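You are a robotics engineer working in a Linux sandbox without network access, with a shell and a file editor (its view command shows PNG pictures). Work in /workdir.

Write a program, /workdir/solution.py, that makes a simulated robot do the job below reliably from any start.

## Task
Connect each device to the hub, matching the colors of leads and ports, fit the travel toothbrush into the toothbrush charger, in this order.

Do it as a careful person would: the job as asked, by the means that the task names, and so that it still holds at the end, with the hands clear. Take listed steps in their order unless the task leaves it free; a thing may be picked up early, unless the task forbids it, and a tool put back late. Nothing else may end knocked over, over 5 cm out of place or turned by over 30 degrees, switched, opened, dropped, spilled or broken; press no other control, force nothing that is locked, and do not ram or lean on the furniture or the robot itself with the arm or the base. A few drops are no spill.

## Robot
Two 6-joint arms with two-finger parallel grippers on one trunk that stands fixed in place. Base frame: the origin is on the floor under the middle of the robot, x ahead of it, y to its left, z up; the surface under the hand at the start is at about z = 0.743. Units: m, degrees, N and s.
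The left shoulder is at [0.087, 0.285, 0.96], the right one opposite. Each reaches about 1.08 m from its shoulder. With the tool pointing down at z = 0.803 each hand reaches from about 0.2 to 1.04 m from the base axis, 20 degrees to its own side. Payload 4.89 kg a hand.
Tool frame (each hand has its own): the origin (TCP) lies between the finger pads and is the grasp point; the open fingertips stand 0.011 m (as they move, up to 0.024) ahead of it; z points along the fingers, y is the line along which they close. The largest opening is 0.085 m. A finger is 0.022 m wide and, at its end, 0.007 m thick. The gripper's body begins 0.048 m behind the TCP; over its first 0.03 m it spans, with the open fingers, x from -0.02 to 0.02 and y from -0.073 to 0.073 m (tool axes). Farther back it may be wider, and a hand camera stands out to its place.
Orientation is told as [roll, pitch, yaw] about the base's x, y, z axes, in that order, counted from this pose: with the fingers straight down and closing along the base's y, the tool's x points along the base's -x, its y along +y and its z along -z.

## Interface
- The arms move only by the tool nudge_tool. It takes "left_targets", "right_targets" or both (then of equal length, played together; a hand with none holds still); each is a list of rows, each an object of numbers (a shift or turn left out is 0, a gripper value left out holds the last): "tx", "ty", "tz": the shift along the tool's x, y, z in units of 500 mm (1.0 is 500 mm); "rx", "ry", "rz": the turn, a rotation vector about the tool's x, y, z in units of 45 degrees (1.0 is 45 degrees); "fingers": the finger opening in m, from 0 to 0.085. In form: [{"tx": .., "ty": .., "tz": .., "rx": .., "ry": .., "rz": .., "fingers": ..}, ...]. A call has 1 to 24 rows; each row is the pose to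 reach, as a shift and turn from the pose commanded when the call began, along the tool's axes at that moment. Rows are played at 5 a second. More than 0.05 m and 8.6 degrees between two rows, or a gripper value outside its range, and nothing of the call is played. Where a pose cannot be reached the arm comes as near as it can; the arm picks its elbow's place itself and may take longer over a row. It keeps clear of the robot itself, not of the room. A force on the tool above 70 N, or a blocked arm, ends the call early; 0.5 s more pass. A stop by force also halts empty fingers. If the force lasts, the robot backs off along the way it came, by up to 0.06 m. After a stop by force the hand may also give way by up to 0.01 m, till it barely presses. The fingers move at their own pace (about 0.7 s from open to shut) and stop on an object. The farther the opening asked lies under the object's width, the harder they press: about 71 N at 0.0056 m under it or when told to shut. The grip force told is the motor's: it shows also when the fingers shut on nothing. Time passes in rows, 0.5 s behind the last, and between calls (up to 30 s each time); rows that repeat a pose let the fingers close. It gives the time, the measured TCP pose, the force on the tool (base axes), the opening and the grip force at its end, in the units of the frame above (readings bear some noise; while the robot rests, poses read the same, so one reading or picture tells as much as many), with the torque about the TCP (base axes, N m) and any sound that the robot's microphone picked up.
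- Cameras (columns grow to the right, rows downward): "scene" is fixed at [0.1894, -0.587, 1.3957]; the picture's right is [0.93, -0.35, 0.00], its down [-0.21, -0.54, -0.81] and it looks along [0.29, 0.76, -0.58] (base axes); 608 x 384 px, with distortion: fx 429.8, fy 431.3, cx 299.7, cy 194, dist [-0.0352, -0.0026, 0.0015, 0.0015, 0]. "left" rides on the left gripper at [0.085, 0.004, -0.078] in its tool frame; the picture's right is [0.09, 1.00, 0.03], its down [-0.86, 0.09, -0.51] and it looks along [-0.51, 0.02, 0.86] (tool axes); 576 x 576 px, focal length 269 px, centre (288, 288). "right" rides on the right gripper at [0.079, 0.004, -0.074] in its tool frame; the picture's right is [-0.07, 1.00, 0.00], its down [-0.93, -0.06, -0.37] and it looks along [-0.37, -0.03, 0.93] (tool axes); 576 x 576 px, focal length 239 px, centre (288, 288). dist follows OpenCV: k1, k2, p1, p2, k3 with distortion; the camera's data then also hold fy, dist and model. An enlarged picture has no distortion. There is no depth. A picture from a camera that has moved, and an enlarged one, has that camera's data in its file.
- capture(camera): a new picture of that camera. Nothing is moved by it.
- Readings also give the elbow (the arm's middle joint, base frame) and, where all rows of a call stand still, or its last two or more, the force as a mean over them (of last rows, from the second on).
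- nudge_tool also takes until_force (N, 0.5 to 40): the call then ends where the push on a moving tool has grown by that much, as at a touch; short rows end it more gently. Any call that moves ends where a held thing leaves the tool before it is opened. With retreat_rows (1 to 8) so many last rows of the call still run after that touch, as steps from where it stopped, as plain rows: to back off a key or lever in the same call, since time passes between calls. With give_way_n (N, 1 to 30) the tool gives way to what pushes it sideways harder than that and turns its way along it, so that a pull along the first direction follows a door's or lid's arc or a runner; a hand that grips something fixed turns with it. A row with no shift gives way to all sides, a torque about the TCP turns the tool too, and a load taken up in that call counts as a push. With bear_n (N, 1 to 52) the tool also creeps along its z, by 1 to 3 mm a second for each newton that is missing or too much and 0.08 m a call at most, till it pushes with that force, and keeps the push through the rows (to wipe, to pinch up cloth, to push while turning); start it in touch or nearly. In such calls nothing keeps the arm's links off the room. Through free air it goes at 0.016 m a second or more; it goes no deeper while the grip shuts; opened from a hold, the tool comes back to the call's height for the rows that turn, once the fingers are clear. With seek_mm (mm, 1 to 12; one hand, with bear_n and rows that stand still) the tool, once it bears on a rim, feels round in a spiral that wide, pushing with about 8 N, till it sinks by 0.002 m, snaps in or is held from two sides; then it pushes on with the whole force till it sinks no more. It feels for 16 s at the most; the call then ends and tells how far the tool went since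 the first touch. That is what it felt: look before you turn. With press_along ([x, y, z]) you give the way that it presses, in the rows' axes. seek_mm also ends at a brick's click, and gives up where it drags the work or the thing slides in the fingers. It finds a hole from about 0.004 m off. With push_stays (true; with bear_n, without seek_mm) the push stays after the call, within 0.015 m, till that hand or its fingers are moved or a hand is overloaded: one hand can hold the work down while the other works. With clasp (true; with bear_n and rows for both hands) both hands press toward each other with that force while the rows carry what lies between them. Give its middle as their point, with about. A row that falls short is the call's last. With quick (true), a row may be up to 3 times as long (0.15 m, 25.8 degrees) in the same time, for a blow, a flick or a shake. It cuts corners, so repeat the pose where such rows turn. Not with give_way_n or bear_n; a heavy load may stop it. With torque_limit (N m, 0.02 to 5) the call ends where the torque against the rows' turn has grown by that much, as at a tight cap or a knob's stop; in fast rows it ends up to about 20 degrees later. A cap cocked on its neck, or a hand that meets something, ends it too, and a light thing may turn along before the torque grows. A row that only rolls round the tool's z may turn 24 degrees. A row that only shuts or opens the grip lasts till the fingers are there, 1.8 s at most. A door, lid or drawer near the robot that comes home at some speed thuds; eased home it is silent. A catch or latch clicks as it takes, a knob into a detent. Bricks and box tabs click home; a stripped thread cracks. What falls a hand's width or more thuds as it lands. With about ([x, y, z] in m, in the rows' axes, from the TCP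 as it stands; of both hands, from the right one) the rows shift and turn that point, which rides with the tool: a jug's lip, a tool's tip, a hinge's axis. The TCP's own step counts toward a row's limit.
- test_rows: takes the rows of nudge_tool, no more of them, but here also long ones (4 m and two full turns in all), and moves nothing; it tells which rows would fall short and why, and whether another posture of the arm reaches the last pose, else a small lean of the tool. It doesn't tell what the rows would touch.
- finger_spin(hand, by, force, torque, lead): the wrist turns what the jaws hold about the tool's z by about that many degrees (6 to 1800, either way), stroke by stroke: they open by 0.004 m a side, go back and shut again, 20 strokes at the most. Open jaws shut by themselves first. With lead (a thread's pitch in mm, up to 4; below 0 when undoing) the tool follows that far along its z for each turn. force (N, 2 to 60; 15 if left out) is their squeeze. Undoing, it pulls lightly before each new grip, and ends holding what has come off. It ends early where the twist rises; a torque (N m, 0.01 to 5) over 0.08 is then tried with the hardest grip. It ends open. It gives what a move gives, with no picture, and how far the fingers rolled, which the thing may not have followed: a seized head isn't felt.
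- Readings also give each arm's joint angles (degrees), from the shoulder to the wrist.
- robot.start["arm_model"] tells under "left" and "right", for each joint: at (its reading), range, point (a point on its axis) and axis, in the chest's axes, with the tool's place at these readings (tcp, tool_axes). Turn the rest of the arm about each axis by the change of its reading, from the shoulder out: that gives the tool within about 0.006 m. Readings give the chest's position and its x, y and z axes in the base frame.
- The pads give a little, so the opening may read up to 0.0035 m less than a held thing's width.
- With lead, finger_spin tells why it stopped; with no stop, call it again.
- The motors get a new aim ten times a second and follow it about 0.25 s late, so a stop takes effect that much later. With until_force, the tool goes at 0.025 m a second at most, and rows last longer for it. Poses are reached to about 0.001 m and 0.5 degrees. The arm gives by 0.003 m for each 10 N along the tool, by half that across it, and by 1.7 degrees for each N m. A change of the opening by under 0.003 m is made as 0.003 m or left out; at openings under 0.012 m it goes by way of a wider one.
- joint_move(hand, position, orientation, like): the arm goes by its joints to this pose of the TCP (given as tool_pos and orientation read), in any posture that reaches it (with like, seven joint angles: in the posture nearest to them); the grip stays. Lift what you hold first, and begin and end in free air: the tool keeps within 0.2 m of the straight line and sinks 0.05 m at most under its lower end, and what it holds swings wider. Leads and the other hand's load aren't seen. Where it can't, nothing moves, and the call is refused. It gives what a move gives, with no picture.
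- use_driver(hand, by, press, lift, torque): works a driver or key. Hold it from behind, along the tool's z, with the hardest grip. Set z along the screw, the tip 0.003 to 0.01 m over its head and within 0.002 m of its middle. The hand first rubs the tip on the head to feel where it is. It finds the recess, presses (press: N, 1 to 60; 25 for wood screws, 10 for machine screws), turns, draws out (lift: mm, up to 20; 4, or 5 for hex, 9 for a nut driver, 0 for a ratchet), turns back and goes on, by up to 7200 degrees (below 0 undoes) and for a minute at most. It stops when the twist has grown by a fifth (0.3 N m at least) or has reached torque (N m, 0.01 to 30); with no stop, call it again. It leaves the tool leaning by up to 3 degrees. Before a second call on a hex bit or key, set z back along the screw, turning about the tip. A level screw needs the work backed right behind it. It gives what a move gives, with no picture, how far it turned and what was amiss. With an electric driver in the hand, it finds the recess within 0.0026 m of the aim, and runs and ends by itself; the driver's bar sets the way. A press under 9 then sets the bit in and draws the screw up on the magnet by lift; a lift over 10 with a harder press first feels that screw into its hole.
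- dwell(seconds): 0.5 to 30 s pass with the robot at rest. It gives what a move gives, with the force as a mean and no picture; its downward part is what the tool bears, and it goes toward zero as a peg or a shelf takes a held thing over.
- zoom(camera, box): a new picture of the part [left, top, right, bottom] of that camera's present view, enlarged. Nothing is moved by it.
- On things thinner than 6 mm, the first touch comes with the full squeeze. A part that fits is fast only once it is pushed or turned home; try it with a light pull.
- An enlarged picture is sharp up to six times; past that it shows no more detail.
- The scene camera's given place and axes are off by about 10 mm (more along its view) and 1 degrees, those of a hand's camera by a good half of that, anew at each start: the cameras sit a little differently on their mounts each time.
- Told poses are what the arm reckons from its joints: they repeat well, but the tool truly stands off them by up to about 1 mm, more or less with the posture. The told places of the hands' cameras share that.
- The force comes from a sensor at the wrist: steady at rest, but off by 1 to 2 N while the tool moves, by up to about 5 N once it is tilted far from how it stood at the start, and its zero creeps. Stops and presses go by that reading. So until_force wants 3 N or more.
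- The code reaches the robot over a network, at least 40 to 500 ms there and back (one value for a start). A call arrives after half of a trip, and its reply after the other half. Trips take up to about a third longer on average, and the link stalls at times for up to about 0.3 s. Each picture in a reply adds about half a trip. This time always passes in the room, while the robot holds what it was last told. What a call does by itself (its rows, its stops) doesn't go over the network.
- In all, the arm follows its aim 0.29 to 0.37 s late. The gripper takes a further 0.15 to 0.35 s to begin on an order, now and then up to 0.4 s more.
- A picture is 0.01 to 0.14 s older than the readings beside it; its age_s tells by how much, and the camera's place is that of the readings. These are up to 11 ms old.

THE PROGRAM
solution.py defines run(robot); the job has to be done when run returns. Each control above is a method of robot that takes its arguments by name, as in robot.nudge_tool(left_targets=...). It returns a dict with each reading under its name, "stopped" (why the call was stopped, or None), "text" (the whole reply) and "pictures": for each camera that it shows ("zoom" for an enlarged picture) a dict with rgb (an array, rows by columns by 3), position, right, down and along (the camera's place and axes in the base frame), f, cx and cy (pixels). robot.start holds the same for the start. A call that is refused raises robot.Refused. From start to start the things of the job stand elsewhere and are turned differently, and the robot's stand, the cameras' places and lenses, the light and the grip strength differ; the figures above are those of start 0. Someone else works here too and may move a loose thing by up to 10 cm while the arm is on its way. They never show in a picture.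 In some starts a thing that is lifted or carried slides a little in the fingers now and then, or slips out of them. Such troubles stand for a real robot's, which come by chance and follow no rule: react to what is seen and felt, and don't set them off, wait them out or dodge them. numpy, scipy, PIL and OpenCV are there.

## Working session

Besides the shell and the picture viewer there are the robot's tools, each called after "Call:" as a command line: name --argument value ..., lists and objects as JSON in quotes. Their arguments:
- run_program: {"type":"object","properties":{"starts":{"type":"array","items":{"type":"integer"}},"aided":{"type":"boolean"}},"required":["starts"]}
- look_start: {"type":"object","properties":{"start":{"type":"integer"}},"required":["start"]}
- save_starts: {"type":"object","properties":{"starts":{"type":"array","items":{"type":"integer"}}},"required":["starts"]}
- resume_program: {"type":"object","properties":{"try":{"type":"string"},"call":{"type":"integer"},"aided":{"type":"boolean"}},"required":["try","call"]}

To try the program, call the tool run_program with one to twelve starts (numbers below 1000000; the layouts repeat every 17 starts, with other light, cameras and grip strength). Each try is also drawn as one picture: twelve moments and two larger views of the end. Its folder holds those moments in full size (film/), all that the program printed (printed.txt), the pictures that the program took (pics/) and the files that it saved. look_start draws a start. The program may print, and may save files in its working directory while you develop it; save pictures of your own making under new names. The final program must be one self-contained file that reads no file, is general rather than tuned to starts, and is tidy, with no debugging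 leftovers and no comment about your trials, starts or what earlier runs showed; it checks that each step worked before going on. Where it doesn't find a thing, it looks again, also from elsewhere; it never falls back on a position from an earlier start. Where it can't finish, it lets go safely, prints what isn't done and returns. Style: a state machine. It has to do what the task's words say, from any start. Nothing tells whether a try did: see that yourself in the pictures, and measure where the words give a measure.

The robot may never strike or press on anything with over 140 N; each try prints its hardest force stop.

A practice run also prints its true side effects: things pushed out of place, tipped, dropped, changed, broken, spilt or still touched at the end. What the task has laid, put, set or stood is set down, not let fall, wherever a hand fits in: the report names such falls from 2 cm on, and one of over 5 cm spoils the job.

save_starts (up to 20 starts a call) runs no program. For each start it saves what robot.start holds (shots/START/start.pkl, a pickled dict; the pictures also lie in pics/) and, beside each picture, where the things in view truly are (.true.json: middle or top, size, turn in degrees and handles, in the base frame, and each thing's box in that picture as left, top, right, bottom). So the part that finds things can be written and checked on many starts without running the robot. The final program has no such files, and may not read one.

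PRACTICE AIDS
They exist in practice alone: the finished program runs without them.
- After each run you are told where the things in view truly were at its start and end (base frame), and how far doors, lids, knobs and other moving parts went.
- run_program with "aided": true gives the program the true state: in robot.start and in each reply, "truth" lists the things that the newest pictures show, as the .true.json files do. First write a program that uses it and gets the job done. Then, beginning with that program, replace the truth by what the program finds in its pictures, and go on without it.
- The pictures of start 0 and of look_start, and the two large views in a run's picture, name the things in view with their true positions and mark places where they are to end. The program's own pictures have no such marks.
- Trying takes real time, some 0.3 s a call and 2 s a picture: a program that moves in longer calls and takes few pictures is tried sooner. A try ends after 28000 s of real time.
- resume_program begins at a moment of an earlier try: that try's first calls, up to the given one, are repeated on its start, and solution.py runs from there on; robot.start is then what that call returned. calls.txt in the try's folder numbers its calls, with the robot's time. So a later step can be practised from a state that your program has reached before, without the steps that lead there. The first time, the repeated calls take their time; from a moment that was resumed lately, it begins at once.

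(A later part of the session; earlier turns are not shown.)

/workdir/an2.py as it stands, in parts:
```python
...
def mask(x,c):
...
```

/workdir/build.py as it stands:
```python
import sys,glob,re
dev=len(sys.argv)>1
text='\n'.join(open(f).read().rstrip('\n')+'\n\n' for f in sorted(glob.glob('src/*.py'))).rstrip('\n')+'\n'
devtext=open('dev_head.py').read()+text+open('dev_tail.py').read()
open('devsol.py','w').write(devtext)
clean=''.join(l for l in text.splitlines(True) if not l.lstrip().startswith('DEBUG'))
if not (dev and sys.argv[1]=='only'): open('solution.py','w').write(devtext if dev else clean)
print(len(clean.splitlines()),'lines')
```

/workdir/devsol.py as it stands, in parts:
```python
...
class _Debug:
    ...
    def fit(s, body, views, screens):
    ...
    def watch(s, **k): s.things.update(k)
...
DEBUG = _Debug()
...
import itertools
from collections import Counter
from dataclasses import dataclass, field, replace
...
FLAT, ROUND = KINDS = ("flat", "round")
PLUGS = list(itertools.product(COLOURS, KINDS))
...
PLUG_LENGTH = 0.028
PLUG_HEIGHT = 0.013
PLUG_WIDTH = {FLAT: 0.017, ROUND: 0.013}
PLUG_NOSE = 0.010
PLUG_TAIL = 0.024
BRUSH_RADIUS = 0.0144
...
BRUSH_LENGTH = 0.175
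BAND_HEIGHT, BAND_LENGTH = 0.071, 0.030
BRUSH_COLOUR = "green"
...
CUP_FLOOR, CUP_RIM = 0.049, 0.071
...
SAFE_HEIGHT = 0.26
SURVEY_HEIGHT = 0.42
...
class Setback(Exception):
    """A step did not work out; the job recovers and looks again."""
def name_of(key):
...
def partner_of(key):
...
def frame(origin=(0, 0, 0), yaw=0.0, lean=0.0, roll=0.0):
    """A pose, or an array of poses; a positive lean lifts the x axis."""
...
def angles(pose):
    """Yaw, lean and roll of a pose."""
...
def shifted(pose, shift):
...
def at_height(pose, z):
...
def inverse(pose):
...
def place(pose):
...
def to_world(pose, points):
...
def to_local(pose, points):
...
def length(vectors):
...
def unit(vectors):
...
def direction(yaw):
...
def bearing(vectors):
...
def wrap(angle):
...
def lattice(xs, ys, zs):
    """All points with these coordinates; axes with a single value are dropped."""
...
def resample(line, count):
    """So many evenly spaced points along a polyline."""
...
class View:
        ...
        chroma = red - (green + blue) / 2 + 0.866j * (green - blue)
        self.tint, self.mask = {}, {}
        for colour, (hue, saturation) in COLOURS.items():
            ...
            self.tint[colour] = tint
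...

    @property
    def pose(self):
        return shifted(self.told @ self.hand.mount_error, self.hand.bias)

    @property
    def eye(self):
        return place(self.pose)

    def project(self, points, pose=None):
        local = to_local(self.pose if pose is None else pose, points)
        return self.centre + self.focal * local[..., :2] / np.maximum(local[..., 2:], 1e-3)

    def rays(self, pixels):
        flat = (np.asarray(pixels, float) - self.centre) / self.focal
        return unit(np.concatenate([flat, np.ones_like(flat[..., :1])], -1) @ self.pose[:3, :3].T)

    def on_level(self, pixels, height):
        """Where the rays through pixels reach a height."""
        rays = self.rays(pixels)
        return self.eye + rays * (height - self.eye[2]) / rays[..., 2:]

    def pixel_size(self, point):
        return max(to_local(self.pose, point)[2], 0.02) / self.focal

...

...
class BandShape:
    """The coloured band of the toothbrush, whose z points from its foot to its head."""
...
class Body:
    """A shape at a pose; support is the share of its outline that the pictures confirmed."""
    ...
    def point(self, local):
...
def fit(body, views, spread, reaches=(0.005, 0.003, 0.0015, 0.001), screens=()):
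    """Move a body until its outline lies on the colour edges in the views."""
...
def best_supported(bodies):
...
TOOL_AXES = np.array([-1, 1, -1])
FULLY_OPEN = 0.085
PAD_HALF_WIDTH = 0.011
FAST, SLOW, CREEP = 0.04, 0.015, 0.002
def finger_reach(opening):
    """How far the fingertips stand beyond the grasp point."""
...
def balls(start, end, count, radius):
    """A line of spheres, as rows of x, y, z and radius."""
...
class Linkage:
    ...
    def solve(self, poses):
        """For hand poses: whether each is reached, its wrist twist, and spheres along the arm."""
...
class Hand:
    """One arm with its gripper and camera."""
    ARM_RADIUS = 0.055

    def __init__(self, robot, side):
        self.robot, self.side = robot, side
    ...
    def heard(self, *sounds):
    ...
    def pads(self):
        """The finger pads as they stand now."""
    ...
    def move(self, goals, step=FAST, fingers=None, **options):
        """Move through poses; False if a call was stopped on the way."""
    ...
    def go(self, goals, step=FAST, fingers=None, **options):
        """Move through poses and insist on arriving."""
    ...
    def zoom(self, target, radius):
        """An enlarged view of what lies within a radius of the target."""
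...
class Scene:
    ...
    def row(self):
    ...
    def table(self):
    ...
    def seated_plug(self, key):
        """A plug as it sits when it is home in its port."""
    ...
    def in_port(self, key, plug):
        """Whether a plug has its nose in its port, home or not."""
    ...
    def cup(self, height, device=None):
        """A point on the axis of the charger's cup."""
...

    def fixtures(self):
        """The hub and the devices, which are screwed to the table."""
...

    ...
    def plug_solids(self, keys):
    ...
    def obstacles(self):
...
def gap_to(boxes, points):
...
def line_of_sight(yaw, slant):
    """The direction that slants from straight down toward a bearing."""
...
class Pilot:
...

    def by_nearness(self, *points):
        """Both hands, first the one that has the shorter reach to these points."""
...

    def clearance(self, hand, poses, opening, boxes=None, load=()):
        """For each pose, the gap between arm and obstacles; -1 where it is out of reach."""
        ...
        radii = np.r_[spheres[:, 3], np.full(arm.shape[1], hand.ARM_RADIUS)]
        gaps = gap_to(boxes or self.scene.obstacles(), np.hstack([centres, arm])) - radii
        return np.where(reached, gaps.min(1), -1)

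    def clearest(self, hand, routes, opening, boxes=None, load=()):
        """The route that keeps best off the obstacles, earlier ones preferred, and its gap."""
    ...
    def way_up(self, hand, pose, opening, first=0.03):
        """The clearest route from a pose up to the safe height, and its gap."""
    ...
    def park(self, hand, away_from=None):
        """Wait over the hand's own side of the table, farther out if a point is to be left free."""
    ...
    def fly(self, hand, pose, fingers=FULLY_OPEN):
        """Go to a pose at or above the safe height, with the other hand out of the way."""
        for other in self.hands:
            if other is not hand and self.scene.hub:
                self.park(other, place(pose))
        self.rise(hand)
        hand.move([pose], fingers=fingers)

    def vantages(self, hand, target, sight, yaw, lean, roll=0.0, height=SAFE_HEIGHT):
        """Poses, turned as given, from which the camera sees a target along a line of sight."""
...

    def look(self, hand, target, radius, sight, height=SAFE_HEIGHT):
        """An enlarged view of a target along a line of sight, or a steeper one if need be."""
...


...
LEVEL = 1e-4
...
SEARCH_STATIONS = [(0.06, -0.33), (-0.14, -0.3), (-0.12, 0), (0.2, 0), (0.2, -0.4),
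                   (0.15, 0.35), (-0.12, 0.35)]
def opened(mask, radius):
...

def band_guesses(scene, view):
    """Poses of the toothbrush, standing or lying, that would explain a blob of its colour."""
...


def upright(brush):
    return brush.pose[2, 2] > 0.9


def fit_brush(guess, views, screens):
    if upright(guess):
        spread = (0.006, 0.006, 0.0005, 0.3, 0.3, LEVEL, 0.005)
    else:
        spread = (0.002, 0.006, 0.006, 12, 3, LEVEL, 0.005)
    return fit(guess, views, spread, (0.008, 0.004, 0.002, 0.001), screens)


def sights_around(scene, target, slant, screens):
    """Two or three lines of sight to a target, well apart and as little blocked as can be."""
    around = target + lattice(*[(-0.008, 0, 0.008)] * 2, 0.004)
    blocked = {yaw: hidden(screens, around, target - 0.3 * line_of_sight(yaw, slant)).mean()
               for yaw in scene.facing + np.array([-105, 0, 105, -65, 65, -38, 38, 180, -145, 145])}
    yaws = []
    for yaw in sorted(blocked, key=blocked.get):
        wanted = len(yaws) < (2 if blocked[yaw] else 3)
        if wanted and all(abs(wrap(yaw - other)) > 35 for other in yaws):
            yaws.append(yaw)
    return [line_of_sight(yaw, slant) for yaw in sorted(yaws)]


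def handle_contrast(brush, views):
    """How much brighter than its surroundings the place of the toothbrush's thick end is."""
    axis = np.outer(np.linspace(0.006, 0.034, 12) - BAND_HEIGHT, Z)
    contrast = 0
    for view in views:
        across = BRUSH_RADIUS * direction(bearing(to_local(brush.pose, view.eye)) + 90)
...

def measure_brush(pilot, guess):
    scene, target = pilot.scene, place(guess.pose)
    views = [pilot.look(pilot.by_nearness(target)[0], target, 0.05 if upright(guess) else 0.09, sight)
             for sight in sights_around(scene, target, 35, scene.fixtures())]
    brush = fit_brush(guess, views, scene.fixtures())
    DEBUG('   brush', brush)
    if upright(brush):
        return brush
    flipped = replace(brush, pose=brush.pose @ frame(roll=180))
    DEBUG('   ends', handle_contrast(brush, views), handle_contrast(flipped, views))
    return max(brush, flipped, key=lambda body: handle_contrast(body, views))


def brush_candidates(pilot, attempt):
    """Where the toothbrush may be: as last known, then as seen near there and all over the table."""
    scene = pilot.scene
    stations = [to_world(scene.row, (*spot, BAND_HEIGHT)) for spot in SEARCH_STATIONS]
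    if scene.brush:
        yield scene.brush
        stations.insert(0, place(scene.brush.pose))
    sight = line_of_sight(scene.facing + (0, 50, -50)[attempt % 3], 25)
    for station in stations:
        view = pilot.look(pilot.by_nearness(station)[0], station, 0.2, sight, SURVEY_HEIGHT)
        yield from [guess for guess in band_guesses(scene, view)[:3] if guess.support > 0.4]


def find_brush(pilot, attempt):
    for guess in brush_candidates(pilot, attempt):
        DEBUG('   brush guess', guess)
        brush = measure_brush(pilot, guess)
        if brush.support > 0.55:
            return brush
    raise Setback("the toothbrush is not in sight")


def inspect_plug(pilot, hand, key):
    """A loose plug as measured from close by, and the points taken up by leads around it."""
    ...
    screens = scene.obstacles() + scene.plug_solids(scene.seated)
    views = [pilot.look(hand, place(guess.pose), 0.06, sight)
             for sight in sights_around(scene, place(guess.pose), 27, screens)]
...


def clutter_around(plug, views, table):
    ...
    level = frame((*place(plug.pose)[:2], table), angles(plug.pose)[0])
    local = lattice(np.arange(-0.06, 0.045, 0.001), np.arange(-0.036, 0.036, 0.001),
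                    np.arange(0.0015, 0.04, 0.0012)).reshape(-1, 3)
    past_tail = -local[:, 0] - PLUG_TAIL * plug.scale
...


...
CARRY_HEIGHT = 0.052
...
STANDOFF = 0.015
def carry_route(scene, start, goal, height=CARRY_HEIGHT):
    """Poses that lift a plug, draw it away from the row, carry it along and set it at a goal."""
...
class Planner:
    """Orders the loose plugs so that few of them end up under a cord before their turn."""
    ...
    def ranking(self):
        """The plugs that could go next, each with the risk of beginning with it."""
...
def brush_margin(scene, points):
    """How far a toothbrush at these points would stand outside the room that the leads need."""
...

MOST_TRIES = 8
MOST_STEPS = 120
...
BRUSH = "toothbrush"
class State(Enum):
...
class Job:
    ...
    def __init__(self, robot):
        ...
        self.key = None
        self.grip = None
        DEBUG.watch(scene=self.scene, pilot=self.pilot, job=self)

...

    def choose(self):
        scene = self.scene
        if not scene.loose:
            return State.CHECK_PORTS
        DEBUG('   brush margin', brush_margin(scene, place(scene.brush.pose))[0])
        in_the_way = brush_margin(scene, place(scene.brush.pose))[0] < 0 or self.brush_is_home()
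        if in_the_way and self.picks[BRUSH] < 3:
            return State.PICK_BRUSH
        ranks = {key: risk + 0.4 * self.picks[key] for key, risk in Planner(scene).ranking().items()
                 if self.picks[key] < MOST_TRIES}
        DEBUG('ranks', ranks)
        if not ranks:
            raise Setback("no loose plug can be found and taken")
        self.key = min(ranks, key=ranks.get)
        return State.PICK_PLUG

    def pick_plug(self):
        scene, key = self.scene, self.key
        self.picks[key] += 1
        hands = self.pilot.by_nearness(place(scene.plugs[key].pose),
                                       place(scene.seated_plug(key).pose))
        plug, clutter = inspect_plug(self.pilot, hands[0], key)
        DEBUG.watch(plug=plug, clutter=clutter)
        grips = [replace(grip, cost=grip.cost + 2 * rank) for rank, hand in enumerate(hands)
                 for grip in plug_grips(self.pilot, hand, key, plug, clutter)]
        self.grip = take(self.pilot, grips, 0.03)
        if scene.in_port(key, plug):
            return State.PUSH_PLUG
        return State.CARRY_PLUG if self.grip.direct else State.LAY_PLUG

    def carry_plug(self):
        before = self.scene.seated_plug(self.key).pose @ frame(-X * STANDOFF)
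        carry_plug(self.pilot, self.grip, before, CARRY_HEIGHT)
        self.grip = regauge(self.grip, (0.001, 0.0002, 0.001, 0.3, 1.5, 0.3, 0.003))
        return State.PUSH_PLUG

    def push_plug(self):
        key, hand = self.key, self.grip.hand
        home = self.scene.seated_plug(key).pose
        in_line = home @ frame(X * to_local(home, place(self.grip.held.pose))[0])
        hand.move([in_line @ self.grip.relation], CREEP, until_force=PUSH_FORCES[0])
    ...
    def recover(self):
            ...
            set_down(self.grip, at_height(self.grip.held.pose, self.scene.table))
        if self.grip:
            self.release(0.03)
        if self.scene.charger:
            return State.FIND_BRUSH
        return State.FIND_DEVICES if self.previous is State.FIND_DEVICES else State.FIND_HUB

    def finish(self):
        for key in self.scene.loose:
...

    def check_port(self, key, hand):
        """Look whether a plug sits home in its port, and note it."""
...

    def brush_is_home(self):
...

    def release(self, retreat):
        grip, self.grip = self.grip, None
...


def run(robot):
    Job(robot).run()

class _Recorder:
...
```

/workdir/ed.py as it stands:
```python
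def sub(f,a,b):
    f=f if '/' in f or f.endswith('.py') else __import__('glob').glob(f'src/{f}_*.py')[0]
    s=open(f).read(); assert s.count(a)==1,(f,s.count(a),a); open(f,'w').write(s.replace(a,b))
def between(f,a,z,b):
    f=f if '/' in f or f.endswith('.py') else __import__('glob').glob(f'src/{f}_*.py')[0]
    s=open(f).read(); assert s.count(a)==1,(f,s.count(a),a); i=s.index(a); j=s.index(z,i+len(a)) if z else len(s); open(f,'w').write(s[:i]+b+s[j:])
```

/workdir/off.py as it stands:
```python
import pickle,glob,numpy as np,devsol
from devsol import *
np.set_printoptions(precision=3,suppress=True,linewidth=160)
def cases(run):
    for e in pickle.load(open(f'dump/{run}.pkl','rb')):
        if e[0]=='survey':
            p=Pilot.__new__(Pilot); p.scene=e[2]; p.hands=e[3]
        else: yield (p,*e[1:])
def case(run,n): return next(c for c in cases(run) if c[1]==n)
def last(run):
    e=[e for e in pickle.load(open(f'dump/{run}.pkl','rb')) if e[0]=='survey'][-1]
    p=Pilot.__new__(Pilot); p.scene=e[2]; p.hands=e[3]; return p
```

```bash
cd /workdir && python3 - <<'E'
from ed import *
# other arm's shoulder as an obstacle; looking with either hand
sub('4','''        gaps = gap_to(boxes or self.scene.obstacles(), np.hstack([centres, arm])) - radii
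        return np.where(reached, gaps.min(1), -1)''','''        centres = np.hstack([centres, arm])
        off_shoulder = (centres - self.other(hand).linkage.base) * (1, 1, 0.5)
        gaps = np.minimum(gap_to(boxes or self.scene.obstacles(), centres),
                          length(off_shoulder) - hand.SHOULDER_SWEEP)
        return np.where(reached, (gaps - radii).min(1), -1)''')
sub('3','    ARM_RADIUS = 0.055\n','    ARM_RADIUS = 0.055\n    SHOULDER_SWEEP = 0.22\n')
sub('4','''    def by_nearness(self, *points):''','''    def other(self, hand):
        return self.hands[hand is self.hands[0]]

    def by_nearness(self, *points):''')
sub('4','''        for other in self.hands:
            if other is not hand and self.scene.hub:
                self.park(other, place(pose))
''','''        if self.scene.hub:
            self.park(self.other(hand), place(pose))
''')
between('4','    def look(self, hand',None,'''    def viewpoint(self, hand, target, sight, height):
        """The handiest pose from which a hand sees a target along a line of sight, if any."""
        yaws, leans, _ = lattice(np.arange(-180, 180, 15), (-12, 0, 12, 25, 35), 0).reshape(-1, 3).T
        poses = self.vantages(hand, target, sight, self.scene.facing + yaws, leans, height=height)
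        ahead, aside, _ = np.degrees(np.arcsin(np.clip(sight @ poses[:, :3, :3], -1, 1))).T
        turn = np.abs(wrap(self.scene.facing + yaws - angles(hand.pose)[0]))
        effort = turn + np.abs(yaws) + np.abs(ahead - 14) + 0.3 * leans + 20 * (leans < 0)
        usable = (ahead > -8) & (ahead < 26) & (np.abs(aside) < 27)
        usable[usable] = self.clearance(hand, poses[usable], FULLY_OPEN) > 0.01
        return poses[np.where(usable, effort, np.inf).argmin()] if usable.any() else None

    def look(self, hand, target, radius, sight, height=SAFE_HEIGHT):
        """An enlarged view of a target; if need be from the other hand, or from more above."""
        for steepenings, looker in itertools.product(((0, 0.3), (0.8, 2)), (hand, self.other(hand))):
            for steepening in steepenings:
                pose = self.viewpoint(looker, target, unit(sight - Z * steepening), height)
                if pose is not None:
                    self.fly(looker, pose)
                    return looker.zoom(target, radius)
        raise Setback(f"neither hand can get a view of {np.round(target, 2)}")
''')
sub('6','''    local = lattice(np.arange(-0.06, 0.045, 0.001), np.arange(-0.036, 0.036, 0.001),
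                    np.arange(0.0015, 0.04, 0.0012)).reshape(-1, 3)''','''    local = lattice(np.arange(-0.068, 0.058, 0.001), np.arange(-0.033, 0.033, 0.001),
                    np.arange(0.0015, 0.056, 0.0012)).reshape(-1, 3)''')
sub('6','pilot.look(hand, place(guess.pose), 0.06, sight)','pilot.look(hand, place(guess.pose) + 0.01 * Z, 0.075, sight)')
between('6','def upright','def sights_around','''def upright(brush):
    return brush.pose[2, 2] > 0.98


def fit_brush(guess, views, screens):
    if upright(guess):
        spread = (0.006, 0.006, 0.0005, 0.3, 0.3, LEVEL, 0.005)
    else:
        spread = (0.002, 0.006, 0.006, 12, 3, LEVEL, 0.005)
    return fit(guess, views, spread, (0.008, 0.004, 0.002, 0.001), screens)


def fit_leaning_brush(guess, views, screens):
    """The toothbrush at any height and tilt, begun where the rays to its band come together."""
    across, moments = np.zeros((3, 3)), np.zeros(3)
    for view in views:
        blobs = band_blobs(view, view.pixel_size(place(guess.pose)))
        for ray in view.rays(blobs[:1]):
            across += np.eye(3) - np.outer(ray, ray)
            moments += view.eye - ray * (ray @ view.eye)
    if np.linalg.eigvalsh(across)[0] < 0.02:
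        return replace(guess, support=0)
    centre = np.linalg.solve(across, moments)
    starts = [frame(centre, yaw, -tilt) for tilt in (25, 50, 75) for yaw in range(0, 360, 45)]
    return best_supported([
        fit(replace(guess, pose=pose), views, (0.008, 0.008, 0.008, 15, 15, LEVEL, 0.005),
            (0.012, 0.008, 0.004, 0.002, 0.001), screens) for pose in starts])


''')
between('6','def band_guesses','def upright','''def band_blobs(view, pixel_size):
    """The middles of the stout blobs that have the band's colour, the largest first."""
    blobs = opened(view.mask[BRUSH_COLOUR], 0.004 / pixel_size).astype(np.uint8)
    _, _, stats, middles = cv2.connectedComponentsWithStats(blobs)
    return middles[1:][np.argsort(-stats[1:, cv2.CC_STAT_AREA])]


def band_guesses(scene, view):
    """For each blob of its colour, the standing or lying toothbrush that explains it best."""
    scale, screens = scene.charger.scale, scene.fixtures()
    guesses = []
    for pixel in band_blobs(view, view.pixel_size(view.on_level(
            np.array(view.grey.shape) / 2, scene.table)))[:6]:
        standing = frame(view.on_level(pixel, scene.table + BAND_HEIGHT * scale))
        standing = shifted(standing, BRUSH_RADIUS * direction(bearing(place(standing) - view.eye)))
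        top = view.on_level(pixel, scene.table + 1.6 * BRUSH_RADIUS * scale)
        lying = frame(top - 0.6 * Z * BRUSH_RADIUS * scale, np.arange(0, 180, 20), -90)
        guesses.append(best_supported([fit_brush(Body(BandShape(), pose, scale), [view], screens)
                                       for pose in (standing, *lying)]))
    return sorted(guesses, key=lambda body: -body.support)


''')
between('6','def measure_brush','def find_brush','''def measure_brush(pilot, guess):
    """The toothbrush as seen from several sides, with its foot told from its head."""
    scene, target, screens = pilot.scene, place(guess.pose), pilot.scene.fixtures()
    views = [pilot.look(pilot.by_nearness(target)[0], target, 0.085, sight)
             for sight in sights_around(scene, target, 35, screens)]
    brush = fit_brush(guess, views, screens)
    DEBUG('   brush', brush)
    if brush.support < 0.65:
        brush = best_supported([brush, fit_leaning_brush(guess, views, screens)])
        DEBUG('   leaning brush', brush)
    if upright(brush):
        return brush
    flipped = replace(brush, pose=brush.pose @ frame(roll=180))
    DEBUG('   ends', handle_contrast(brush, views), handle_contrast(flipped, views))
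    possible = [body for body in (brush, flipped)
                if body.point(Z * (BRUSH_LENGTH - BAND_HEIGHT))[2] > scene.table - 0.01]
    return max(possible or [brush], key=lambda body: handle_contrast(body, views))


def brush_candidates(pilot, attempt):
    """Where the toothbrush may be: as last known, then as seen near there and all over the table."""
    scene = pilot.scene
    stations = [to_world(scene.row, (*spot, BAND_HEIGHT)) for spot in SEARCH_STATIONS]
    if scene.brush:
        yield scene.brush
        stations.insert(0, place(at_height(scene.brush.pose, scene.table)))
    sight = line_of_sight(scene.facing + (0, 50, -50)[attempt % 3], 25)
    for station in stations:
        view = pilot.look(pilot.by_nearness(station)[0], station, 0.2, sight, SURVEY_HEIGHT)
        yield from [guess for guess in band_guesses(scene, view)[:2]
                    if guess.support > (0.2 if attempt else 0.4)]
    yield Body(BandShape(), frame(scene.cup(CUP_FLOOR + BAND_HEIGHT)), scene.charger.scale)


''')
E
cat > src/8_handle.py <<'E'
# ---------------------------------------------------------------------------- choosing grips

# Ways to take a plug, each with what speaks against it.
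PLUG_GRIPS = {
    "lean": {25: 0, 15: 1, 35: 1.5, 5: 2, -5: 3, 45: 4, -20: 5},
    "place along the plug": {0: 0, -0.003: 0.5, 0.002: 1, -0.006: 2.5, 0.01: 3, -0.014: 3, -0.03: 4},
    "fingertips over its underside": {0.0015: 0, 0.0045: 2},
    "play at each side": {0.006: 0, 0.003: 1},
    "turn of the hand": {0: 0, 180: 2},
    "run-up that pushes cords aside": {0: 0, -0.018: 1.5, -0.034: 2, 0.02: 2, 0.036: 2.5},
}
CORD_WIDTH = 0.004
DETOUR_COST = 6
BRUSH_LEAN = 52


@dataclass
class Grip:
    """How a hand takes a body; a direct grip also serves to put the body where it belongs.

    relation is the hand's pose in the body's frame. The open hand comes down off that pose by
    run_up, and leaves by the same way.
    """
    hand: Hand
    body: Body
    relation: np.ndarray
    width: float
    opening: float
    direct: bool
    cost: float
    run_up: np.ndarray = 0.0

    @property
    def pose(self):
        return self.body.pose @ self.relation

    @property
    def holds(self):
        return max(self.width - 0.004, 0.0006) < self.hand.opening < self.width + 0.002

    @property
    def held(self):
        return replace(self.body, pose=self.hand.pose @ inverse(self.relation))

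    def likeness(self, other):
        """From 0 for a grip by the other hand to 1 for the very same grip."""
        apart = length(place(self.relation) - place(other.relation))
        apart += 0.3 * np.abs(self.run_up - other.run_up).max()
        return (self.hand is other.hand) * (0.3 + 0.7 * np.exp(-(apart / 0.005) ** 2))


def crowding(depths):
    """A measure of how much clutter lies at these depths inside a space, or just outside it."""
    return np.sqrt(np.clip((depths + 0.0015) / 0.003, 0, 1).sum())


def finger_crowding(pose, opening, clutter):
    """How much clutter the fingers would meet as they come down and close."""
    x, y, z = to_local(pose, clutter).T
    above_tips = z + finger_reach(0)
    outside = opening / 2 + np.where(above_tips < 0.006, 0.007, 0.014)
    return crowding(np.min([PAD_HALF_WIDTH - np.abs(x), outside - np.abs(y), above_tips], 0))


def plug_crowding(pose, width, clutter):
    """How much clutter a plug would catch as it is lifted."""
    x, y, z = to_local(pose, clutter).T
    ends = [PLUG_LENGTH / 2 + PLUG_NOSE - x, PLUG_LENGTH / 2 + x]
    return crowding(np.min([*ends, width / 2 - np.abs(y), z], 0))


def plug_grips(pilot, hand, key, plug, clutter):
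    """The grips on a plug that are in reach and clear of the fixtures."""
    scene = pilot.scene
    choices = np.array(list(itertools.product(*(ways.items() for ways in PLUG_GRIPS.values()))))
    if scene.in_port(key, plug):
        choices = choices[choices[:, -1, 0] == 0]
    lean, along, lift, play, turn, run_up = choices[..., 0].T
    yaw, tilt, roll = angles(plug.pose)
    on_edge = key[1] == FLAT and 45 < abs(roll) < 135
    width, height = np.roll([PLUG_WIDTH[key[1]], PLUG_HEIGHT], on_edge) * plug.scale
    body = replace(plug, pose=frame(place(plug.pose), yaw, tilt, 90 * on_edge))
    tips = to_world(body.pose, along[:, None] * X)
    underside = np.maximum(tips[:, 2] - height / 2, scene.table)
    tips[:, 2] = underside + lift + PAD_HALF_WIDTH * np.abs(np.sin(np.radians(lean)))
    poses = frame(tips, yaw + turn, lean) @ frame(Z * finger_reach(0))
    run_ups = run_up[:, None] * direction(yaw)
    landings, relations = shifted(poses, run_ups), inverse(body.pose) @ poses
    at_port = scene.seated_plug(key).pose @ relations
    direct = (pilot.clearance(hand, at_port, width) > 0.001) & (along > -0.01) & (not on_edge)
    grips = []
    for side_play in np.unique(play):
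        opening, group = width + 2 * side_play, np.flatnonzero(play == side_play)
        gaps = [pilot.clearance(hand, ends[group], opening) for ends in (poses, landings)]
        for i in group[np.min(gaps, 0) > 0.0015]:
            cost = (choices[i, :, 1].sum() + DETOUR_COST * (not direct[i])
                    + 1.4 * finger_crowding(landings[i], opening, clutter)
                    + 0.25 * finger_crowding(poses[i], opening, clutter)
                    + 0.5 * plug_crowding(shifted(frame(place(body.pose), yaw), run_ups[i]),
                                          width, clutter))
            grips.append(Grip(hand, body, relations[i], width if along[i] > -PLUG_TAIL else CORD_WIDTH,
                              opening, direct[i], cost, run_ups[i]))
    return [grip for grip in grips if grip.direct or not scene.in_port(key, plug)]


def brush_relation(lean=BRUSH_LEAN, along=0.0, turn=0, depth=0.013):
    """A hand's pose on the toothbrush, with its fingertips so far past the toothbrush's axis."""
    return frame(Z * along, lean=lean) @ frame(Z * (finger_reach(0) - depth), turn)


def can_stand(relation):
    """Whether the hand stays off the table when the toothbrush that it holds stands on it."""
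    return relation[2, 0] > 0 and relation[2, 2] > 0.2 and relation[2, 3] > -0.01


def cup_poses(pilot, hand, relation):
    """Poses of the toothbrush in its cup that a hand can bring it to, the best first."""
    scene, yaws = pilot.scene, np.arange(-75, 76, 15)
    poses = frame(scene.cup(CUP_FLOOR) + Z * BAND_HEIGHT * scene.brush.scale, scene.facing + yaws)
    gaps = np.min([pilot.clearance(hand, shifted(poses, Z * lift) @ relation, 0.06, scene.room())
                   for lift in (0, 0.05)], 0)
    return [poses[i] for i in np.argsort(np.abs(yaws) - 3e3 * np.minimum(gaps, 0.025))
            if gaps[i] > 0.004 and can_stand(relation)]


def brush_grips(pilot, hand):
    """The grips on the toothbrush that are in reach and clear; the best slant toward its foot."""
    scene = pilot.scene
    brush, grips = scene.brush, []
    radius = BRUSH_RADIUS * brush.scale
    boxes = scene.room() + scene.plug_solids(scene.plugs)
    if upright(brush):
        yaws = np.arange(-135, 136, 15)
        poses = frame(place(brush.pose), scene.facing + yaws)
        ways = [(lean, 0, 0, 0.013) for lean in (52, 42, 62)]
    else:
        axis = brush.pose[:3, 2]
        yaws, poses = [0], frame(place(brush.pose), [bearing(axis)], -np.degrees(np.arccos(axis[2])))
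        ways = [(lean, along, turn, (radius - 0.002 - PAD_HALF_WIDTH * abs(cosine)) / sine)
                for lean in (52, 62, 75, 90, 110, 128) for cosine, sine, _ in [direction(lean)]
                for along in (0, 0.014, -0.025, -0.05) for turn in (0, 180)]
    for lean, along, turn, depth in ways:
        relation = brush_relation(lean, along, turn, depth)
        direct = bool(cup_poses(pilot, hand, relation))
        for play in (0.014, 0.005):
            opening = 2 * (radius + play)
            gaps = pilot.clearance(hand, poses @ relation, opening, boxes)
            for yaw, pose, gap in zip(yaws, poses, gaps):
                cost = (abs(yaw) / 60 + min(abs(lean - BRUSH_LEAN) / 10, 3) + 30 * abs(along)
                        + (play < 0.01) + 300 * max(0.015 - gap, 0) + DETOUR_COST * (not direct)
                        + 2 * finger_crowding(pose @ relation, opening, scene.cord_points()))
                if gap > 0.002:
                    grips.append(Grip(hand, replace(brush, pose=pose), relation, 2 * radius,
                                      opening, direct, cost))
    return grips


def best_grip(pilot, grips, failed, approach):
    """The best grip that has a clear way down to it, and that way; failed ones are shunned."""
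    def cost(grip):
        return grip.cost + 4 * sum(grip.likeness(other) for other in failed)

    blocked = []
    for grip in sorted(grips, key=cost):
        if len(blocked) < 40 and all(grip.likeness(other) < 0.9 or grip.opening < other.opening
                                     or grip.body is not other.body for other in blocked):
            route, gap = pilot.way_up(grip.hand, shifted(grip.pose, grip.run_up), grip.opening,
                                      approach)
            if gap > 0.001:
                DEBUG('grip', grip.hand.side, grip.relation, 'open', grip.opening, 'run', np.sum(grip.run_up * grip.body.pose[:3, 0]), 'direct', grip.direct, 'cost', grip.cost, 'gap', gap)
                return grip, route[::-1]
            blocked.append(grip)
    raise Setback("there is no room for a grip")


# --------------------------------------------------------------------------------- handling

TUG_LIMIT = 5.0
TOUCH_FORCE = 8.0
PLUG_FORCES = (22.0, 28.0, 40.0, 52.0, 52.0)
BRUSH_FORCES = (12.0, 30.0)
BRUSH_LANE = -0.06


def take(pilot, grip, route):
    """Come down to a body and take it, if it is still there on arrival."""
    hand = grip.hand
    pilot.fly(hand, route[0], grip.opening)
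    hand.go(route[1:-1], SLOW, until_force=TOUCH_FORCE)
    view = hand.zoom(place(grip.body.pose), 0.04)
    seen = fit(grip.body, [view], (0.002, 0.002, 0.001, 5, 2, 2, 0.005), screens=hand.pads())
    DEBUG('hover', inverse(grip.body.pose) @ seen.pose, seen.support)
    if seen.support < 0.3 or length(place(seen.pose) - place(grip.body.pose)) > 0.004:
        raise Setback("the thing has been moved")
    for pose in (route[-1], grip.pose)[not np.any(grip.run_up):]:
        hand.move([pose], 2 * CREEP, until_force=TUG_LIMIT)
        if length(place(hand.pose) - place(pose)) > 0.003:
            raise Setback("the fingers met something on their way")
    hand.grip(0.0)
    DEBUG('closed', hand.opening, 'for', grip.width, 'force', hand.force, inverse(grip.pose) @ hand.pose)
    if not grip.holds:
        hand.grip(grip.opening)
        raise Setback("the fingers did not close on the thing alone")
    centred = place(inverse(grip.pose) @ hand.pose) * (1, 0, 1)
    return replace(grip, relation=grip.relation @ frame(centred))


def carry(grip, poses, step=SLOW, limit=TUG_LIMIT):
    """Move a held body through poses; stops where it snags or slips away."""
    arrived = grip.hand.move([pose @ grip.relation for pose in poses], step, until_force=limit)
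    if not grip.holds:
        raise Setback("the thing slipped out of the fingers")
    if not arrived or length(place(grip.held.pose) - place(poses[-1])) > 0.008:
        raise Setback("the thing was held up on its way")


def carry_by_clearest(pilot, grip, routes, boxes, load=(), limit=TUG_LIMIT):
    """Carry a body by that one of its routes which keeps best off the obstacles."""
    routes = [[pose @ grip.relation for pose in route] for route in routes]
    route, gap = pilot.clearest(grip.hand, routes, grip.hand.opening, boxes, load)
    DEBUG('carry route', [i for i, r in enumerate(routes) if r is route], 'gap', gap)
    at_start = pilot.clearance(grip.hand, route[0], grip.hand.opening, boxes, load)[0]
    if gap < np.clip(at_start - 0.002, -0.01, -0.001):
        raise Setback("there is no clear way to carry the thing")
    carry(grip, [pose @ inverse(grip.relation) for pose in route[1:]], limit=limit)


def carry_plug(pilot, grip, goal, limit=TUG_LIMIT):
    """Carry a plug to a pose, low and in front of the row where there is room for that."""
    scene, opening_moves = pilot.scene, [grip.held.pose]
    if length(place(grip.held.pose) - place(grip.body.pose)) < 0.003:
        opening_moves.append(shifted(grip.held.pose, grip.run_up + 0.003 * Z))
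    routes = []
    for rise, back in itertools.product((0, 0.05, 0.19), (0, 0.04, -0.035)):
        route = carry_route(scene, opening_moves[-1], goal, CARRY_HEIGHT + rise)
        drawn = [shifted(pose, -back * scene.row[:3, 0]) for pose in route[2:-2]]
        routes.append([*opening_moves, route[1], *drawn, *route[-2:]])
    carry_by_clearest(pilot, grip, routes, scene.obstacles(), limit=limit)


def carry_brush(pilot, grip, goal):
    """Carry the toothbrush to a little over a pose, as low as its way allows."""
    scene, start = pilot.scene, grip.held.pose
    ends = np.outer(np.array([0.014, BRUSH_LENGTH - 0.01]) - BAND_HEIGHT, Z) * grip.body.scale
    over = shifted(goal, Z * 0.037)
    ahead, left = scene.row[:3, :2].T

    def in_front(pose):
        return shifted(pose, ahead * min(BRUSH_LANE - to_local(scene.row, place(pose))[0], 0))

    lowest, routes = max(over[2, 3], start[2, 3] + 0.035), []
    yaws = {angles(start)[0], angles(start if upright(grip.held) else goal)[0]}
    for height, yaw in itertools.product((lowest, lowest + 0.05, scene.table + 0.29), yaws):
        raised, above = at_height(start, height), at_height(over, height)
        turned = frame(place(raised), yaw, angles(goal)[1]) if upright(Body(None, goal)) else raised
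        asides = [shifted(turned, step * left) for step in (0, -0.07, 0.07)]
        ways = [[]] + [[aside, in_front(aside), in_front(above)] for aside in asides]
        routes += [[start, raised, turned, *way, above, over] for way in ways]
    carry_by_clearest(pilot, grip, routes, scene.room(),
                      balls(*to_local(grip.relation, ends), 12, BRUSH_RADIUS))


def regauge(grip, spread):
    """The grip as the hand's camera now sees it, for the body may have slid in the fingers."""
    hand, expected = grip.hand, grip.held
    seen = fit(expected, [hand.zoom(place(expected.pose), 0.04)], spread,
               (0.008, 0.005, 0.003, 0.0015, 0.001), hand.pads())
    DEBUG('regauge', inverse(expected.pose) @ seen.pose, seen.support)
    return replace(grip, relation=inverse(seen.pose) @ hand.pose) if seen.support > 0.3 else grip


def push_home(grip, home, way, forces):
    """Push a held body along a way into its seat; True once it has snapped in or is that deep."""
    hand, goal = grip.hand, home @ grip.relation

    def press(force):
        along = way @ hand.pose[:3, :3] * TOOL_AXES
        hand.play([np.eye(4)] * 7, bear_n=force, press_along=along.tolist())
        DEBUG('   pushed', to_local(home, place(grip.held.pose)) * 1e3, hand.force)

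    def short_by():
        return (place(goal) - place(hand.pose)) @ way

    hand.move([shifted(goal, 0.003 * way)], 0.0013, until_force=TOUCH_FORCE)
    snapped = False
    for force in forces:
        snapped = hand.heard("snap", "click")
        press(force)
        on_the_rim = short_by() > PLUG_NOSE * grip.body.scale - 0.0007
        if snapped or on_the_rim:
            break
    press(1.0)
    return snapped or short_by() < 0.0025


def set_down(grip, lowest):
    """Lower a held body until it rests, to a height of its middle at the most."""
    below = at_height(grip.held.pose, lowest)
    grip.hand.move([below @ grip.relation], CREEP / 2, until_force=3.5)


def let_go(pilot, grip, retreat):
    hand = grip.hand
    hand.grip(grip.opening)
    route, _ = pilot.way_up(hand, hand.pose, grip.opening, retreat)
    hand.go(route[1:], SLOW, until_force=TOUCH_FORCE)


def free_plug_spot(pilot, grip, key):
    """A pose on a bare part of the table from which a plug can be taken to its port."""
    scene = pilot.scene
    spots = lattice(np.arange(-0.22, -0.07, 0.02), np.arange(-0.44, 0.45, 0.02), PLUG_HEIGHT / 2)
    poses = scene.row @ frame(spots.reshape(-1, 3))
    usual = frame(lean=25) @ frame(Z * finger_reach(0))
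    onward = [pilot.clearance(hand, poses @ usual, 0.03) > 0.01 for hand in pilot.hands
              if pilot.clearance(hand, scene.seated_plug(key).pose @ usual, 0.03)[0] > 0.001]
    poses = poses @ frame(roll=np.clip(angles(grip.body.pose)[2], 0, 38))
    usable = np.any(onward, 0) & (pilot.clearance(grip.hand, poses @ grip.relation, grip.opening) > 0.01)
    if not usable.any():
        raise Setback("there is no free spot for the plug")
    taken = [scene.cord_points(), *(place(plug.pose) for plug in scene.plugs.values())]
    room = cKDTree(np.vstack(taken)[:, :2]).query(place(poses)[:, :2])[0]
    partner = scene.plugs.get(partner_of(key), grip.body)
    cost = (length(place(poses) - place(grip.body.pose)) + 8 * np.maximum(0.04 - room, 0)
            + 0.5 * length(place(poses) - place(scene.seated_plug(key).pose))
            + 5 * np.maximum(length(place(poses) - place(partner.pose)) - 0.3, 0))
    return poses[np.where(usable, cost, np.inf).argmin()]


def free_brush_spot(pilot, grip):
    """A pose off the leads, upright if the grip allows, from which the toothbrush can go on."""
    scene, scale, standing = pilot.scene, grip.body.scale, can_stand(grip.relation)
    height, lean, room = (BAND_HEIGHT, 0, 0.04) if standing else (BRUSH_RADIUS, -90, 0.1)
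    spots = lattice(np.arange(-0.2, 0.26, 0.03), np.arange(-0.51, 0.52, 0.03), height * scale)
    spots = to_world(scene.row, spots.reshape(-1, 3))
    off_cords = cKDTree(scene.cord_points()[:, :2]).query(spots[:, :2])[0]
    spots = spots[(brush_margin(scene, spots) > room) & (off_cords > room)
                  & (gap_to(scene.fixtures(), spots) > room + 0.04)]
    poses = np.concatenate([frame(spots, scene.facing + yaw, lean) for yaw in (0, -40, 40)])
    onward = [pilot.clearance(hand, poses @ brush_relation(), 0.06, scene.room()) > 0.02
              for hand in pilot.hands if cup_poses(pilot, hand, brush_relation())]
    usable = np.any(onward, 0) & (pilot.clearance(grip.hand, poses @ grip.relation, 0.06, scene.room()) > 0.02)
    if not usable.any():
        raise Setback("there is no free spot for the toothbrush")
    return poses[np.where(usable, length(place(poses) - place(grip.body.pose)), np.inf).argmin()]
E
python3 - <<'E'
from ed import *
sub('4','''    def fixtures(self):''','''    def cord_points(self):
        """Points along all the cords, as if these lay flat on the table."""
        lines = [resample(line, 400) + Z * (self.table + 0.004) for line in self.cords.values()]
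        return np.vstack([np.zeros((0, 3)), *lines])

    def fixtures(self):''')
between('9','    def choose(self):','    def finish(self):','''    def choose(self):
        scene = self.scene
        if not scene.loose:
            return State.CHECK_PORTS
        DEBUG('   brush margin', brush_margin(scene, place(scene.brush.pose))[0])
        in_the_way = brush_margin(scene, place(scene.brush.pose))[0] < 0 or self.brush_is_home()
        if in_the_way and self.picks[BRUSH] < 4:
            return State.PICK_BRUSH
        ranks = {key: risk + 0.4 * max(self.picks[key] - 1, 0)
                 for key, risk in Planner(scene).ranking().items() if self.picks[key] < MOST_TRIES}
        DEBUG('ranks', ranks)
        if not ranks:
            raise Setback("no loose plug can be found and taken")
        self.key = min(ranks, key=ranks.get)
        return State.PICK_PLUG

    def pick_plug(self):
        scene, key = self.scene, self.key
        self.picks[key] += 1
        hands = self.pilot.by_nearness(place(scene.plugs[key].pose),
                                       place(scene.seated_plug(key).pose))
        plug, clutter = inspect_plug(self.pilot, hands[0], key)
        DEBUG.watch(plug=plug, clutter=clutter)
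        self.pick([plug_grips(self.pilot, hand, key, plug, clutter) for hand in hands])
        if scene.in_port(key, plug):
            return State.PUSH_PLUG
        return State.CARRY_PLUG if self.grip.direct else State.LAY_PLUG

    def carry_plug(self):
        before = self.scene.seated_plug(self.key).pose @ frame(-X * STANDOFF)
        carry_plug(self.pilot, self.grip, before, self.tug_limit)
        self.grip = regauge(self.grip, (0.001, 0.0002, 0.001, 0.3, 1.5, 0.3, 0.003))
        return State.PUSH_PLUG

    def push_plug(self):
        key, hand = self.key, self.grip.hand
        home = self.scene.seated_plug(key).pose
        in_line = home @ frame(X * to_local(home, place(self.grip.held.pose))[0])
        hand.move([in_line @ self.grip.relation], CREEP, until_force=PLUG_FORCES[0])
        if not push_home(self.grip, home, home[:3, 0], PLUG_FORCES):
            hand.move([home @ frame(-X * STANDOFF) @ self.grip.relation], CREEP)
            raise Setback(f"the {name_of(key)} did not go home")
        self.release()
        if not self.check_port(key, hand):
            raise Setback(f"the {name_of(key)} does not sit right in its port")
        return State.SURVEY

    def lay_plug(self):
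        spot = free_plug_spot(self.pilot, self.grip, self.key)
        carry_plug(self.pilot, self.grip, shifted(spot, 0.012 * Z), self.tug_limit)
        set_down(self.grip, self.scene.table)
        self.release()
        return State.SURVEY

    def check_ports(self):
        scene = self.scene
        for key in sorted(PLUGS, key=lambda key: -scene.seated_plug(key).pose[1, 3]):
            if not self.check_port(key, self.pilot.by_nearness(place(scene.plugs[key].pose))[0]):
                raise Setback(f"the {name_of(key)} has come out of its port")
        return State.FINISH if self.brush_is_home() else State.PICK_BRUSH

    def pick_brush(self):
        self.key = BRUSH
        self.picks[BRUSH] += 1
        hands = self.pilot.by_nearness(place(self.scene.brush.pose))
        self.pick([brush_grips(self.pilot, hand) for hand in hands])
        return State.SEAT_BRUSH if self.grip.direct and not self.scene.loose else State.PARK_BRUSH

    def park_brush(self):
        spot = free_brush_spot(self.pilot, self.grip)
        self.bring_brush_over(spot, 0.01)
        set_down(self.grip, spot[2, 3] - 0.012)
        self.release()
        return State.FIND_BRUSH

    def seat_brush(self):
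        home = cup_poses(self.pilot, self.grip.hand, self.chosen.relation)[0]
        self.bring_brush_over(home, CUP_RIM - CUP_FLOOR + 0.005)
        set_down(self.grip, home[2, 3] - 0.01)
        DEBUG('   lowered', to_local(home, place(self.grip.held.pose)) * 1e3, self.grip.hand.force)
        if not any(push_home(self.grip, home, -Z, [force]) for force in BRUSH_FORCES):
            raise Setback("the toothbrush did not go into its charger")
        self.release()
        return State.FIND_BRUSH

    def recover(self):
        """Put away what is held, in a free spot or failing that right where it is, and look again."""
        if self.chosen:
            self.failed_grips[self.key].append(self.chosen)
        first_trouble, self.chosen = self.chosen is not None, None
        if self.grip and self.grip.holds:
            if first_trouble:
                return State.PARK_BRUSH if self.key == BRUSH else State.LAY_PLUG
            set_down(self.grip, self.scene.table)
        if self.grip:
            self.release()
        if self.scene.charger:
            return State.FIND_BRUSH
        return State.FIND_DEVICES if self.previous is State.FIND_DEVICES else State.FIND_HUB

''')
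sub('9','''        if self.grip:
            self.release(0.03)
        for hand''','''        if self.grip:
            set_down(self.grip, self.scene.table)
            self.release()
        for hand''')
sub('9','''    def check_port(self, key, hand):''','''    @property
    def approach(self):
        """How far the hand goes straight to and from the thing."""
        return 0.07 if self.key == BRUSH else 0.03

    @property
    def tug_limit(self):
        return TUG_LIMIT + 1.5 * min(len(self.failed_grips[self.key]) // 2, 4)

    def pick(self, grips_by_hand):
        """Take the thing by the best of these grips; the first hand's are preferred."""
        grips = [replace(grip, cost=grip.cost + 2 * rank)
                 for rank, grips in enumerate(grips_by_hand) for grip in grips]
        self.chosen, route = best_grip(self.pilot, grips, self.failed_grips[self.key], self.approach)
        self.grip = take(self.pilot, self.chosen, route)

    def bring_brush_over(self, pose, height):
        carry_brush(self.pilot, self.grip, pose)
        self.grip = regauge(self.grip, (0.001, 0.0003, 0.005, 0.3, 2, LEVEL, 0.003))
        carry(self.grip, [shifted(pose, Z * height)], CREEP)

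    def check_port(self, key, hand):''')
between('9','    def release(self, retreat):','\n\ndef run(robot)','''    def release(self):
        grip, self.grip, self.chosen = self.grip, None, None
        if self.key == BRUSH:
            self.scene.brush = grip.held
        let_go(self.pilot, grip, self.approach)
''')
sub('9','''        self.grip = None
        DEBUG''','''        self.failed_grips = defaultdict(list)
        self.chosen = None
        self.grip = None
        DEBUG''')
sub('1','from collections import Counter','from collections import Counter, defaultdict')
sub('9','MOST_TRIES = 8','MOST_TRIES = 10')
E
python3 build.py dev; cat > t5.py <<'E'
from off import *
import time,sys
for run in sys.argv[1:]:
    for p,n,key,plug,cl in cases(run):
        t=time.time(); hands=p.by_nearness(place(plug.pose),place(p.scene.seated_plug(key).pose))
        G=[replace(g,cost=g.cost+2*r) for r,h in enumerate(hands) for g in plug_grips(p,h,key,plug,cl)]
        if min(g.cost for g in G)==0: continue
        print(run,n,key,len(cl),end=' '); best_grip(p,G,[],0.03)
        if run.endswith('14') and n>260: break
    print('t',time.time()-t)
E
export OMP_NUM_THREADS=1; (python3 t5.py 014_start0 014_start14 014_start3 > /tmp/a.txt 2>&1 &  python3 t5.py 014_start7 > /tmp/b.txt 2>&1; wait); cat /tmp/a.txt /tmp/b.txt | sed 's/\[0 0s\]//; s/, /,/g'; python3 - <<'E'
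from off import *
p=last('014_start10'); G=[g for h in p.hands for g in brush_grips(p,h)]; print(len(G)); g,r=best_grip(p,G,[],0.07); DEBUG(g.pose, free_brush_spot(p,g))
g=min((g for g in G if not g.direct),key=lambda g:g.cost); DEBUG(g.pose, free_brush_spot(p,g), free_brush_spot(p,g)@g.relation)
E
```

```text
2045 lines
014_start0 145 ('blue','round') 384  grip right [-10.4,0.0,21.8] ylr [-0.0,25.7,0.0] open 0.02393 run 0.036 direct True cost 5.031 gap 0.04317
014_start0 288 ('blue','round') 810  grip right [-10.2,0.0,21.9] ylr [0.0,25.2,-0.0] open 0.02399 run -0.034 direct True cost 9.039 gap 0.1055
014_start0 312 ('blue','round') 563  grip right [-10.3,0.0,21.8] ylr [0.0,25.4,0.0] open 0.01798 run 0.036 direct True cost 4.703 gap 0.05612
t 0.6491718292236328
014_start14 115 ('blue','flat') 0  grip left [-2.1,0.0,21.0] ylr [-0.0,4.9,0.0] open 0.02858 run 0 direct True cost 2 gap 0.0112
014_start14 255 ('green','flat') 0  grip left [8.2,-0.0,21.5] ylr [-0.0,-20.0,0.0] open 0.02856 run 0 direct False cost 11 gap 0.1224
014_start14 276 ('green','flat') 0  grip left [8.2,-0.0,21.5] ylr [-0.0,-20.1,-0.0] open 0.02856 run 0 direct False cost 11 gap 0.1226
t 3.4271411895751953
014_start3 145 ('orange','round') 294  grip left [-10.1,0.0,21.7] ylr [0.0,24.9,0.0] open 0.02454 run -0.018 direct True cost 2.668 gap 0.04489
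014_start3 217 ('blue','flat') 267  grip left [-13.0,-0.0,21.5] ylr [0.0,24.5,0.0] open 0.02887 run 0 direct True cost 1.544 gap 0.0317
t 3.9716739654541016
014_start7 91 ('green','round') 3484  grip left [-10.1,0.0,22.5] ylr [0.0,24.8,0.0] open 0.01879 run 0 direct True cost 1 gap 0.09083
014_start7 148 ('blue','round') 0  grip right [-40.2,-0.0,21.5] ylr [0.0,25.1,0.0] open 0.02475 run 0 direct False cost 10 gap 0.01315
014_start7 170 ('orange','flat') 300  grip right [-15.9,-0.0,21.7] ylr [0.0,24.4,0.0] open 0.02852 run 0 direct True cost 12.03 gap 0.01611
014_start7 196 ('blue','round') 2  grip right [-40.3,0.0,21.5] ylr [-0.0,25.3,-0.0] open 0.02472 run 0 direct False cost 10 gap 0.01422
014_start7 247 ('blue','round') 0  grip right [-40.1,0.0,21.6] ylr [-0.0,24.8,-0.0] open 0.02468 run 0 direct False cost 10 gap 0.01428
014_start7 299 ('blue','flat') 1303  grip right [-19.9,-0.0,24.1] ylr [0.0,35.4,-0.0] open 0.02845 run 0 direct True cost 19.58 gap 0.101
014_start7 330 ('blue','flat') 967  grip right [-11.3,0.0,21.0] ylr [0.0,28.0,-0.0] open 0.02844 run 0 direct True cost 24.88 gap 0.009041
014_start7 360 ('blue','flat') 1032  grip right [-15.9,-0.0,24.7] ylr [-0.0,32.9,-0.0] open 0.02845 run 0 direct True cost 21.68 gap 0.01546
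014_start7 384 ('blue','round') 272  grip right [-22.5,0.0,20.3] ylr [-0.0,43.8,0.0] open 0.01866 run 0 direct True cost 7.5 gap 0.005516
014_start7 405 ('blue','flat') 1091  grip right [-11.9,0.0,25.1] ylr [-0.0,22.2,0.0] open 0.02845 run 0 direct True cost 23.24 gap 0.01167
t 4.076085805892944
26
[0 0s] grip right [-14.0, 0.0, 3.7] ylr [0.0, 75.0, 0.0] open 0.05611 run 0 direct True cost 2.3 gap 0.01371
[0 0s] [804.0, -217.3, 765.2] ylr [19.5, -15.1, 0.0] [821.1, -266.4, 806.1] ylr [35.8, 0.0, 0.0]
[0 0s] [763.4, -231.7, 765.0] ylr [19.5, -38.1, 0.0] [784.7, -353.9, 750.8] ylr [-45.0, -90.0, 0.0] [756.4, -326.5, 764.4] ylr [-44.2, -38.0, 0.0]
```

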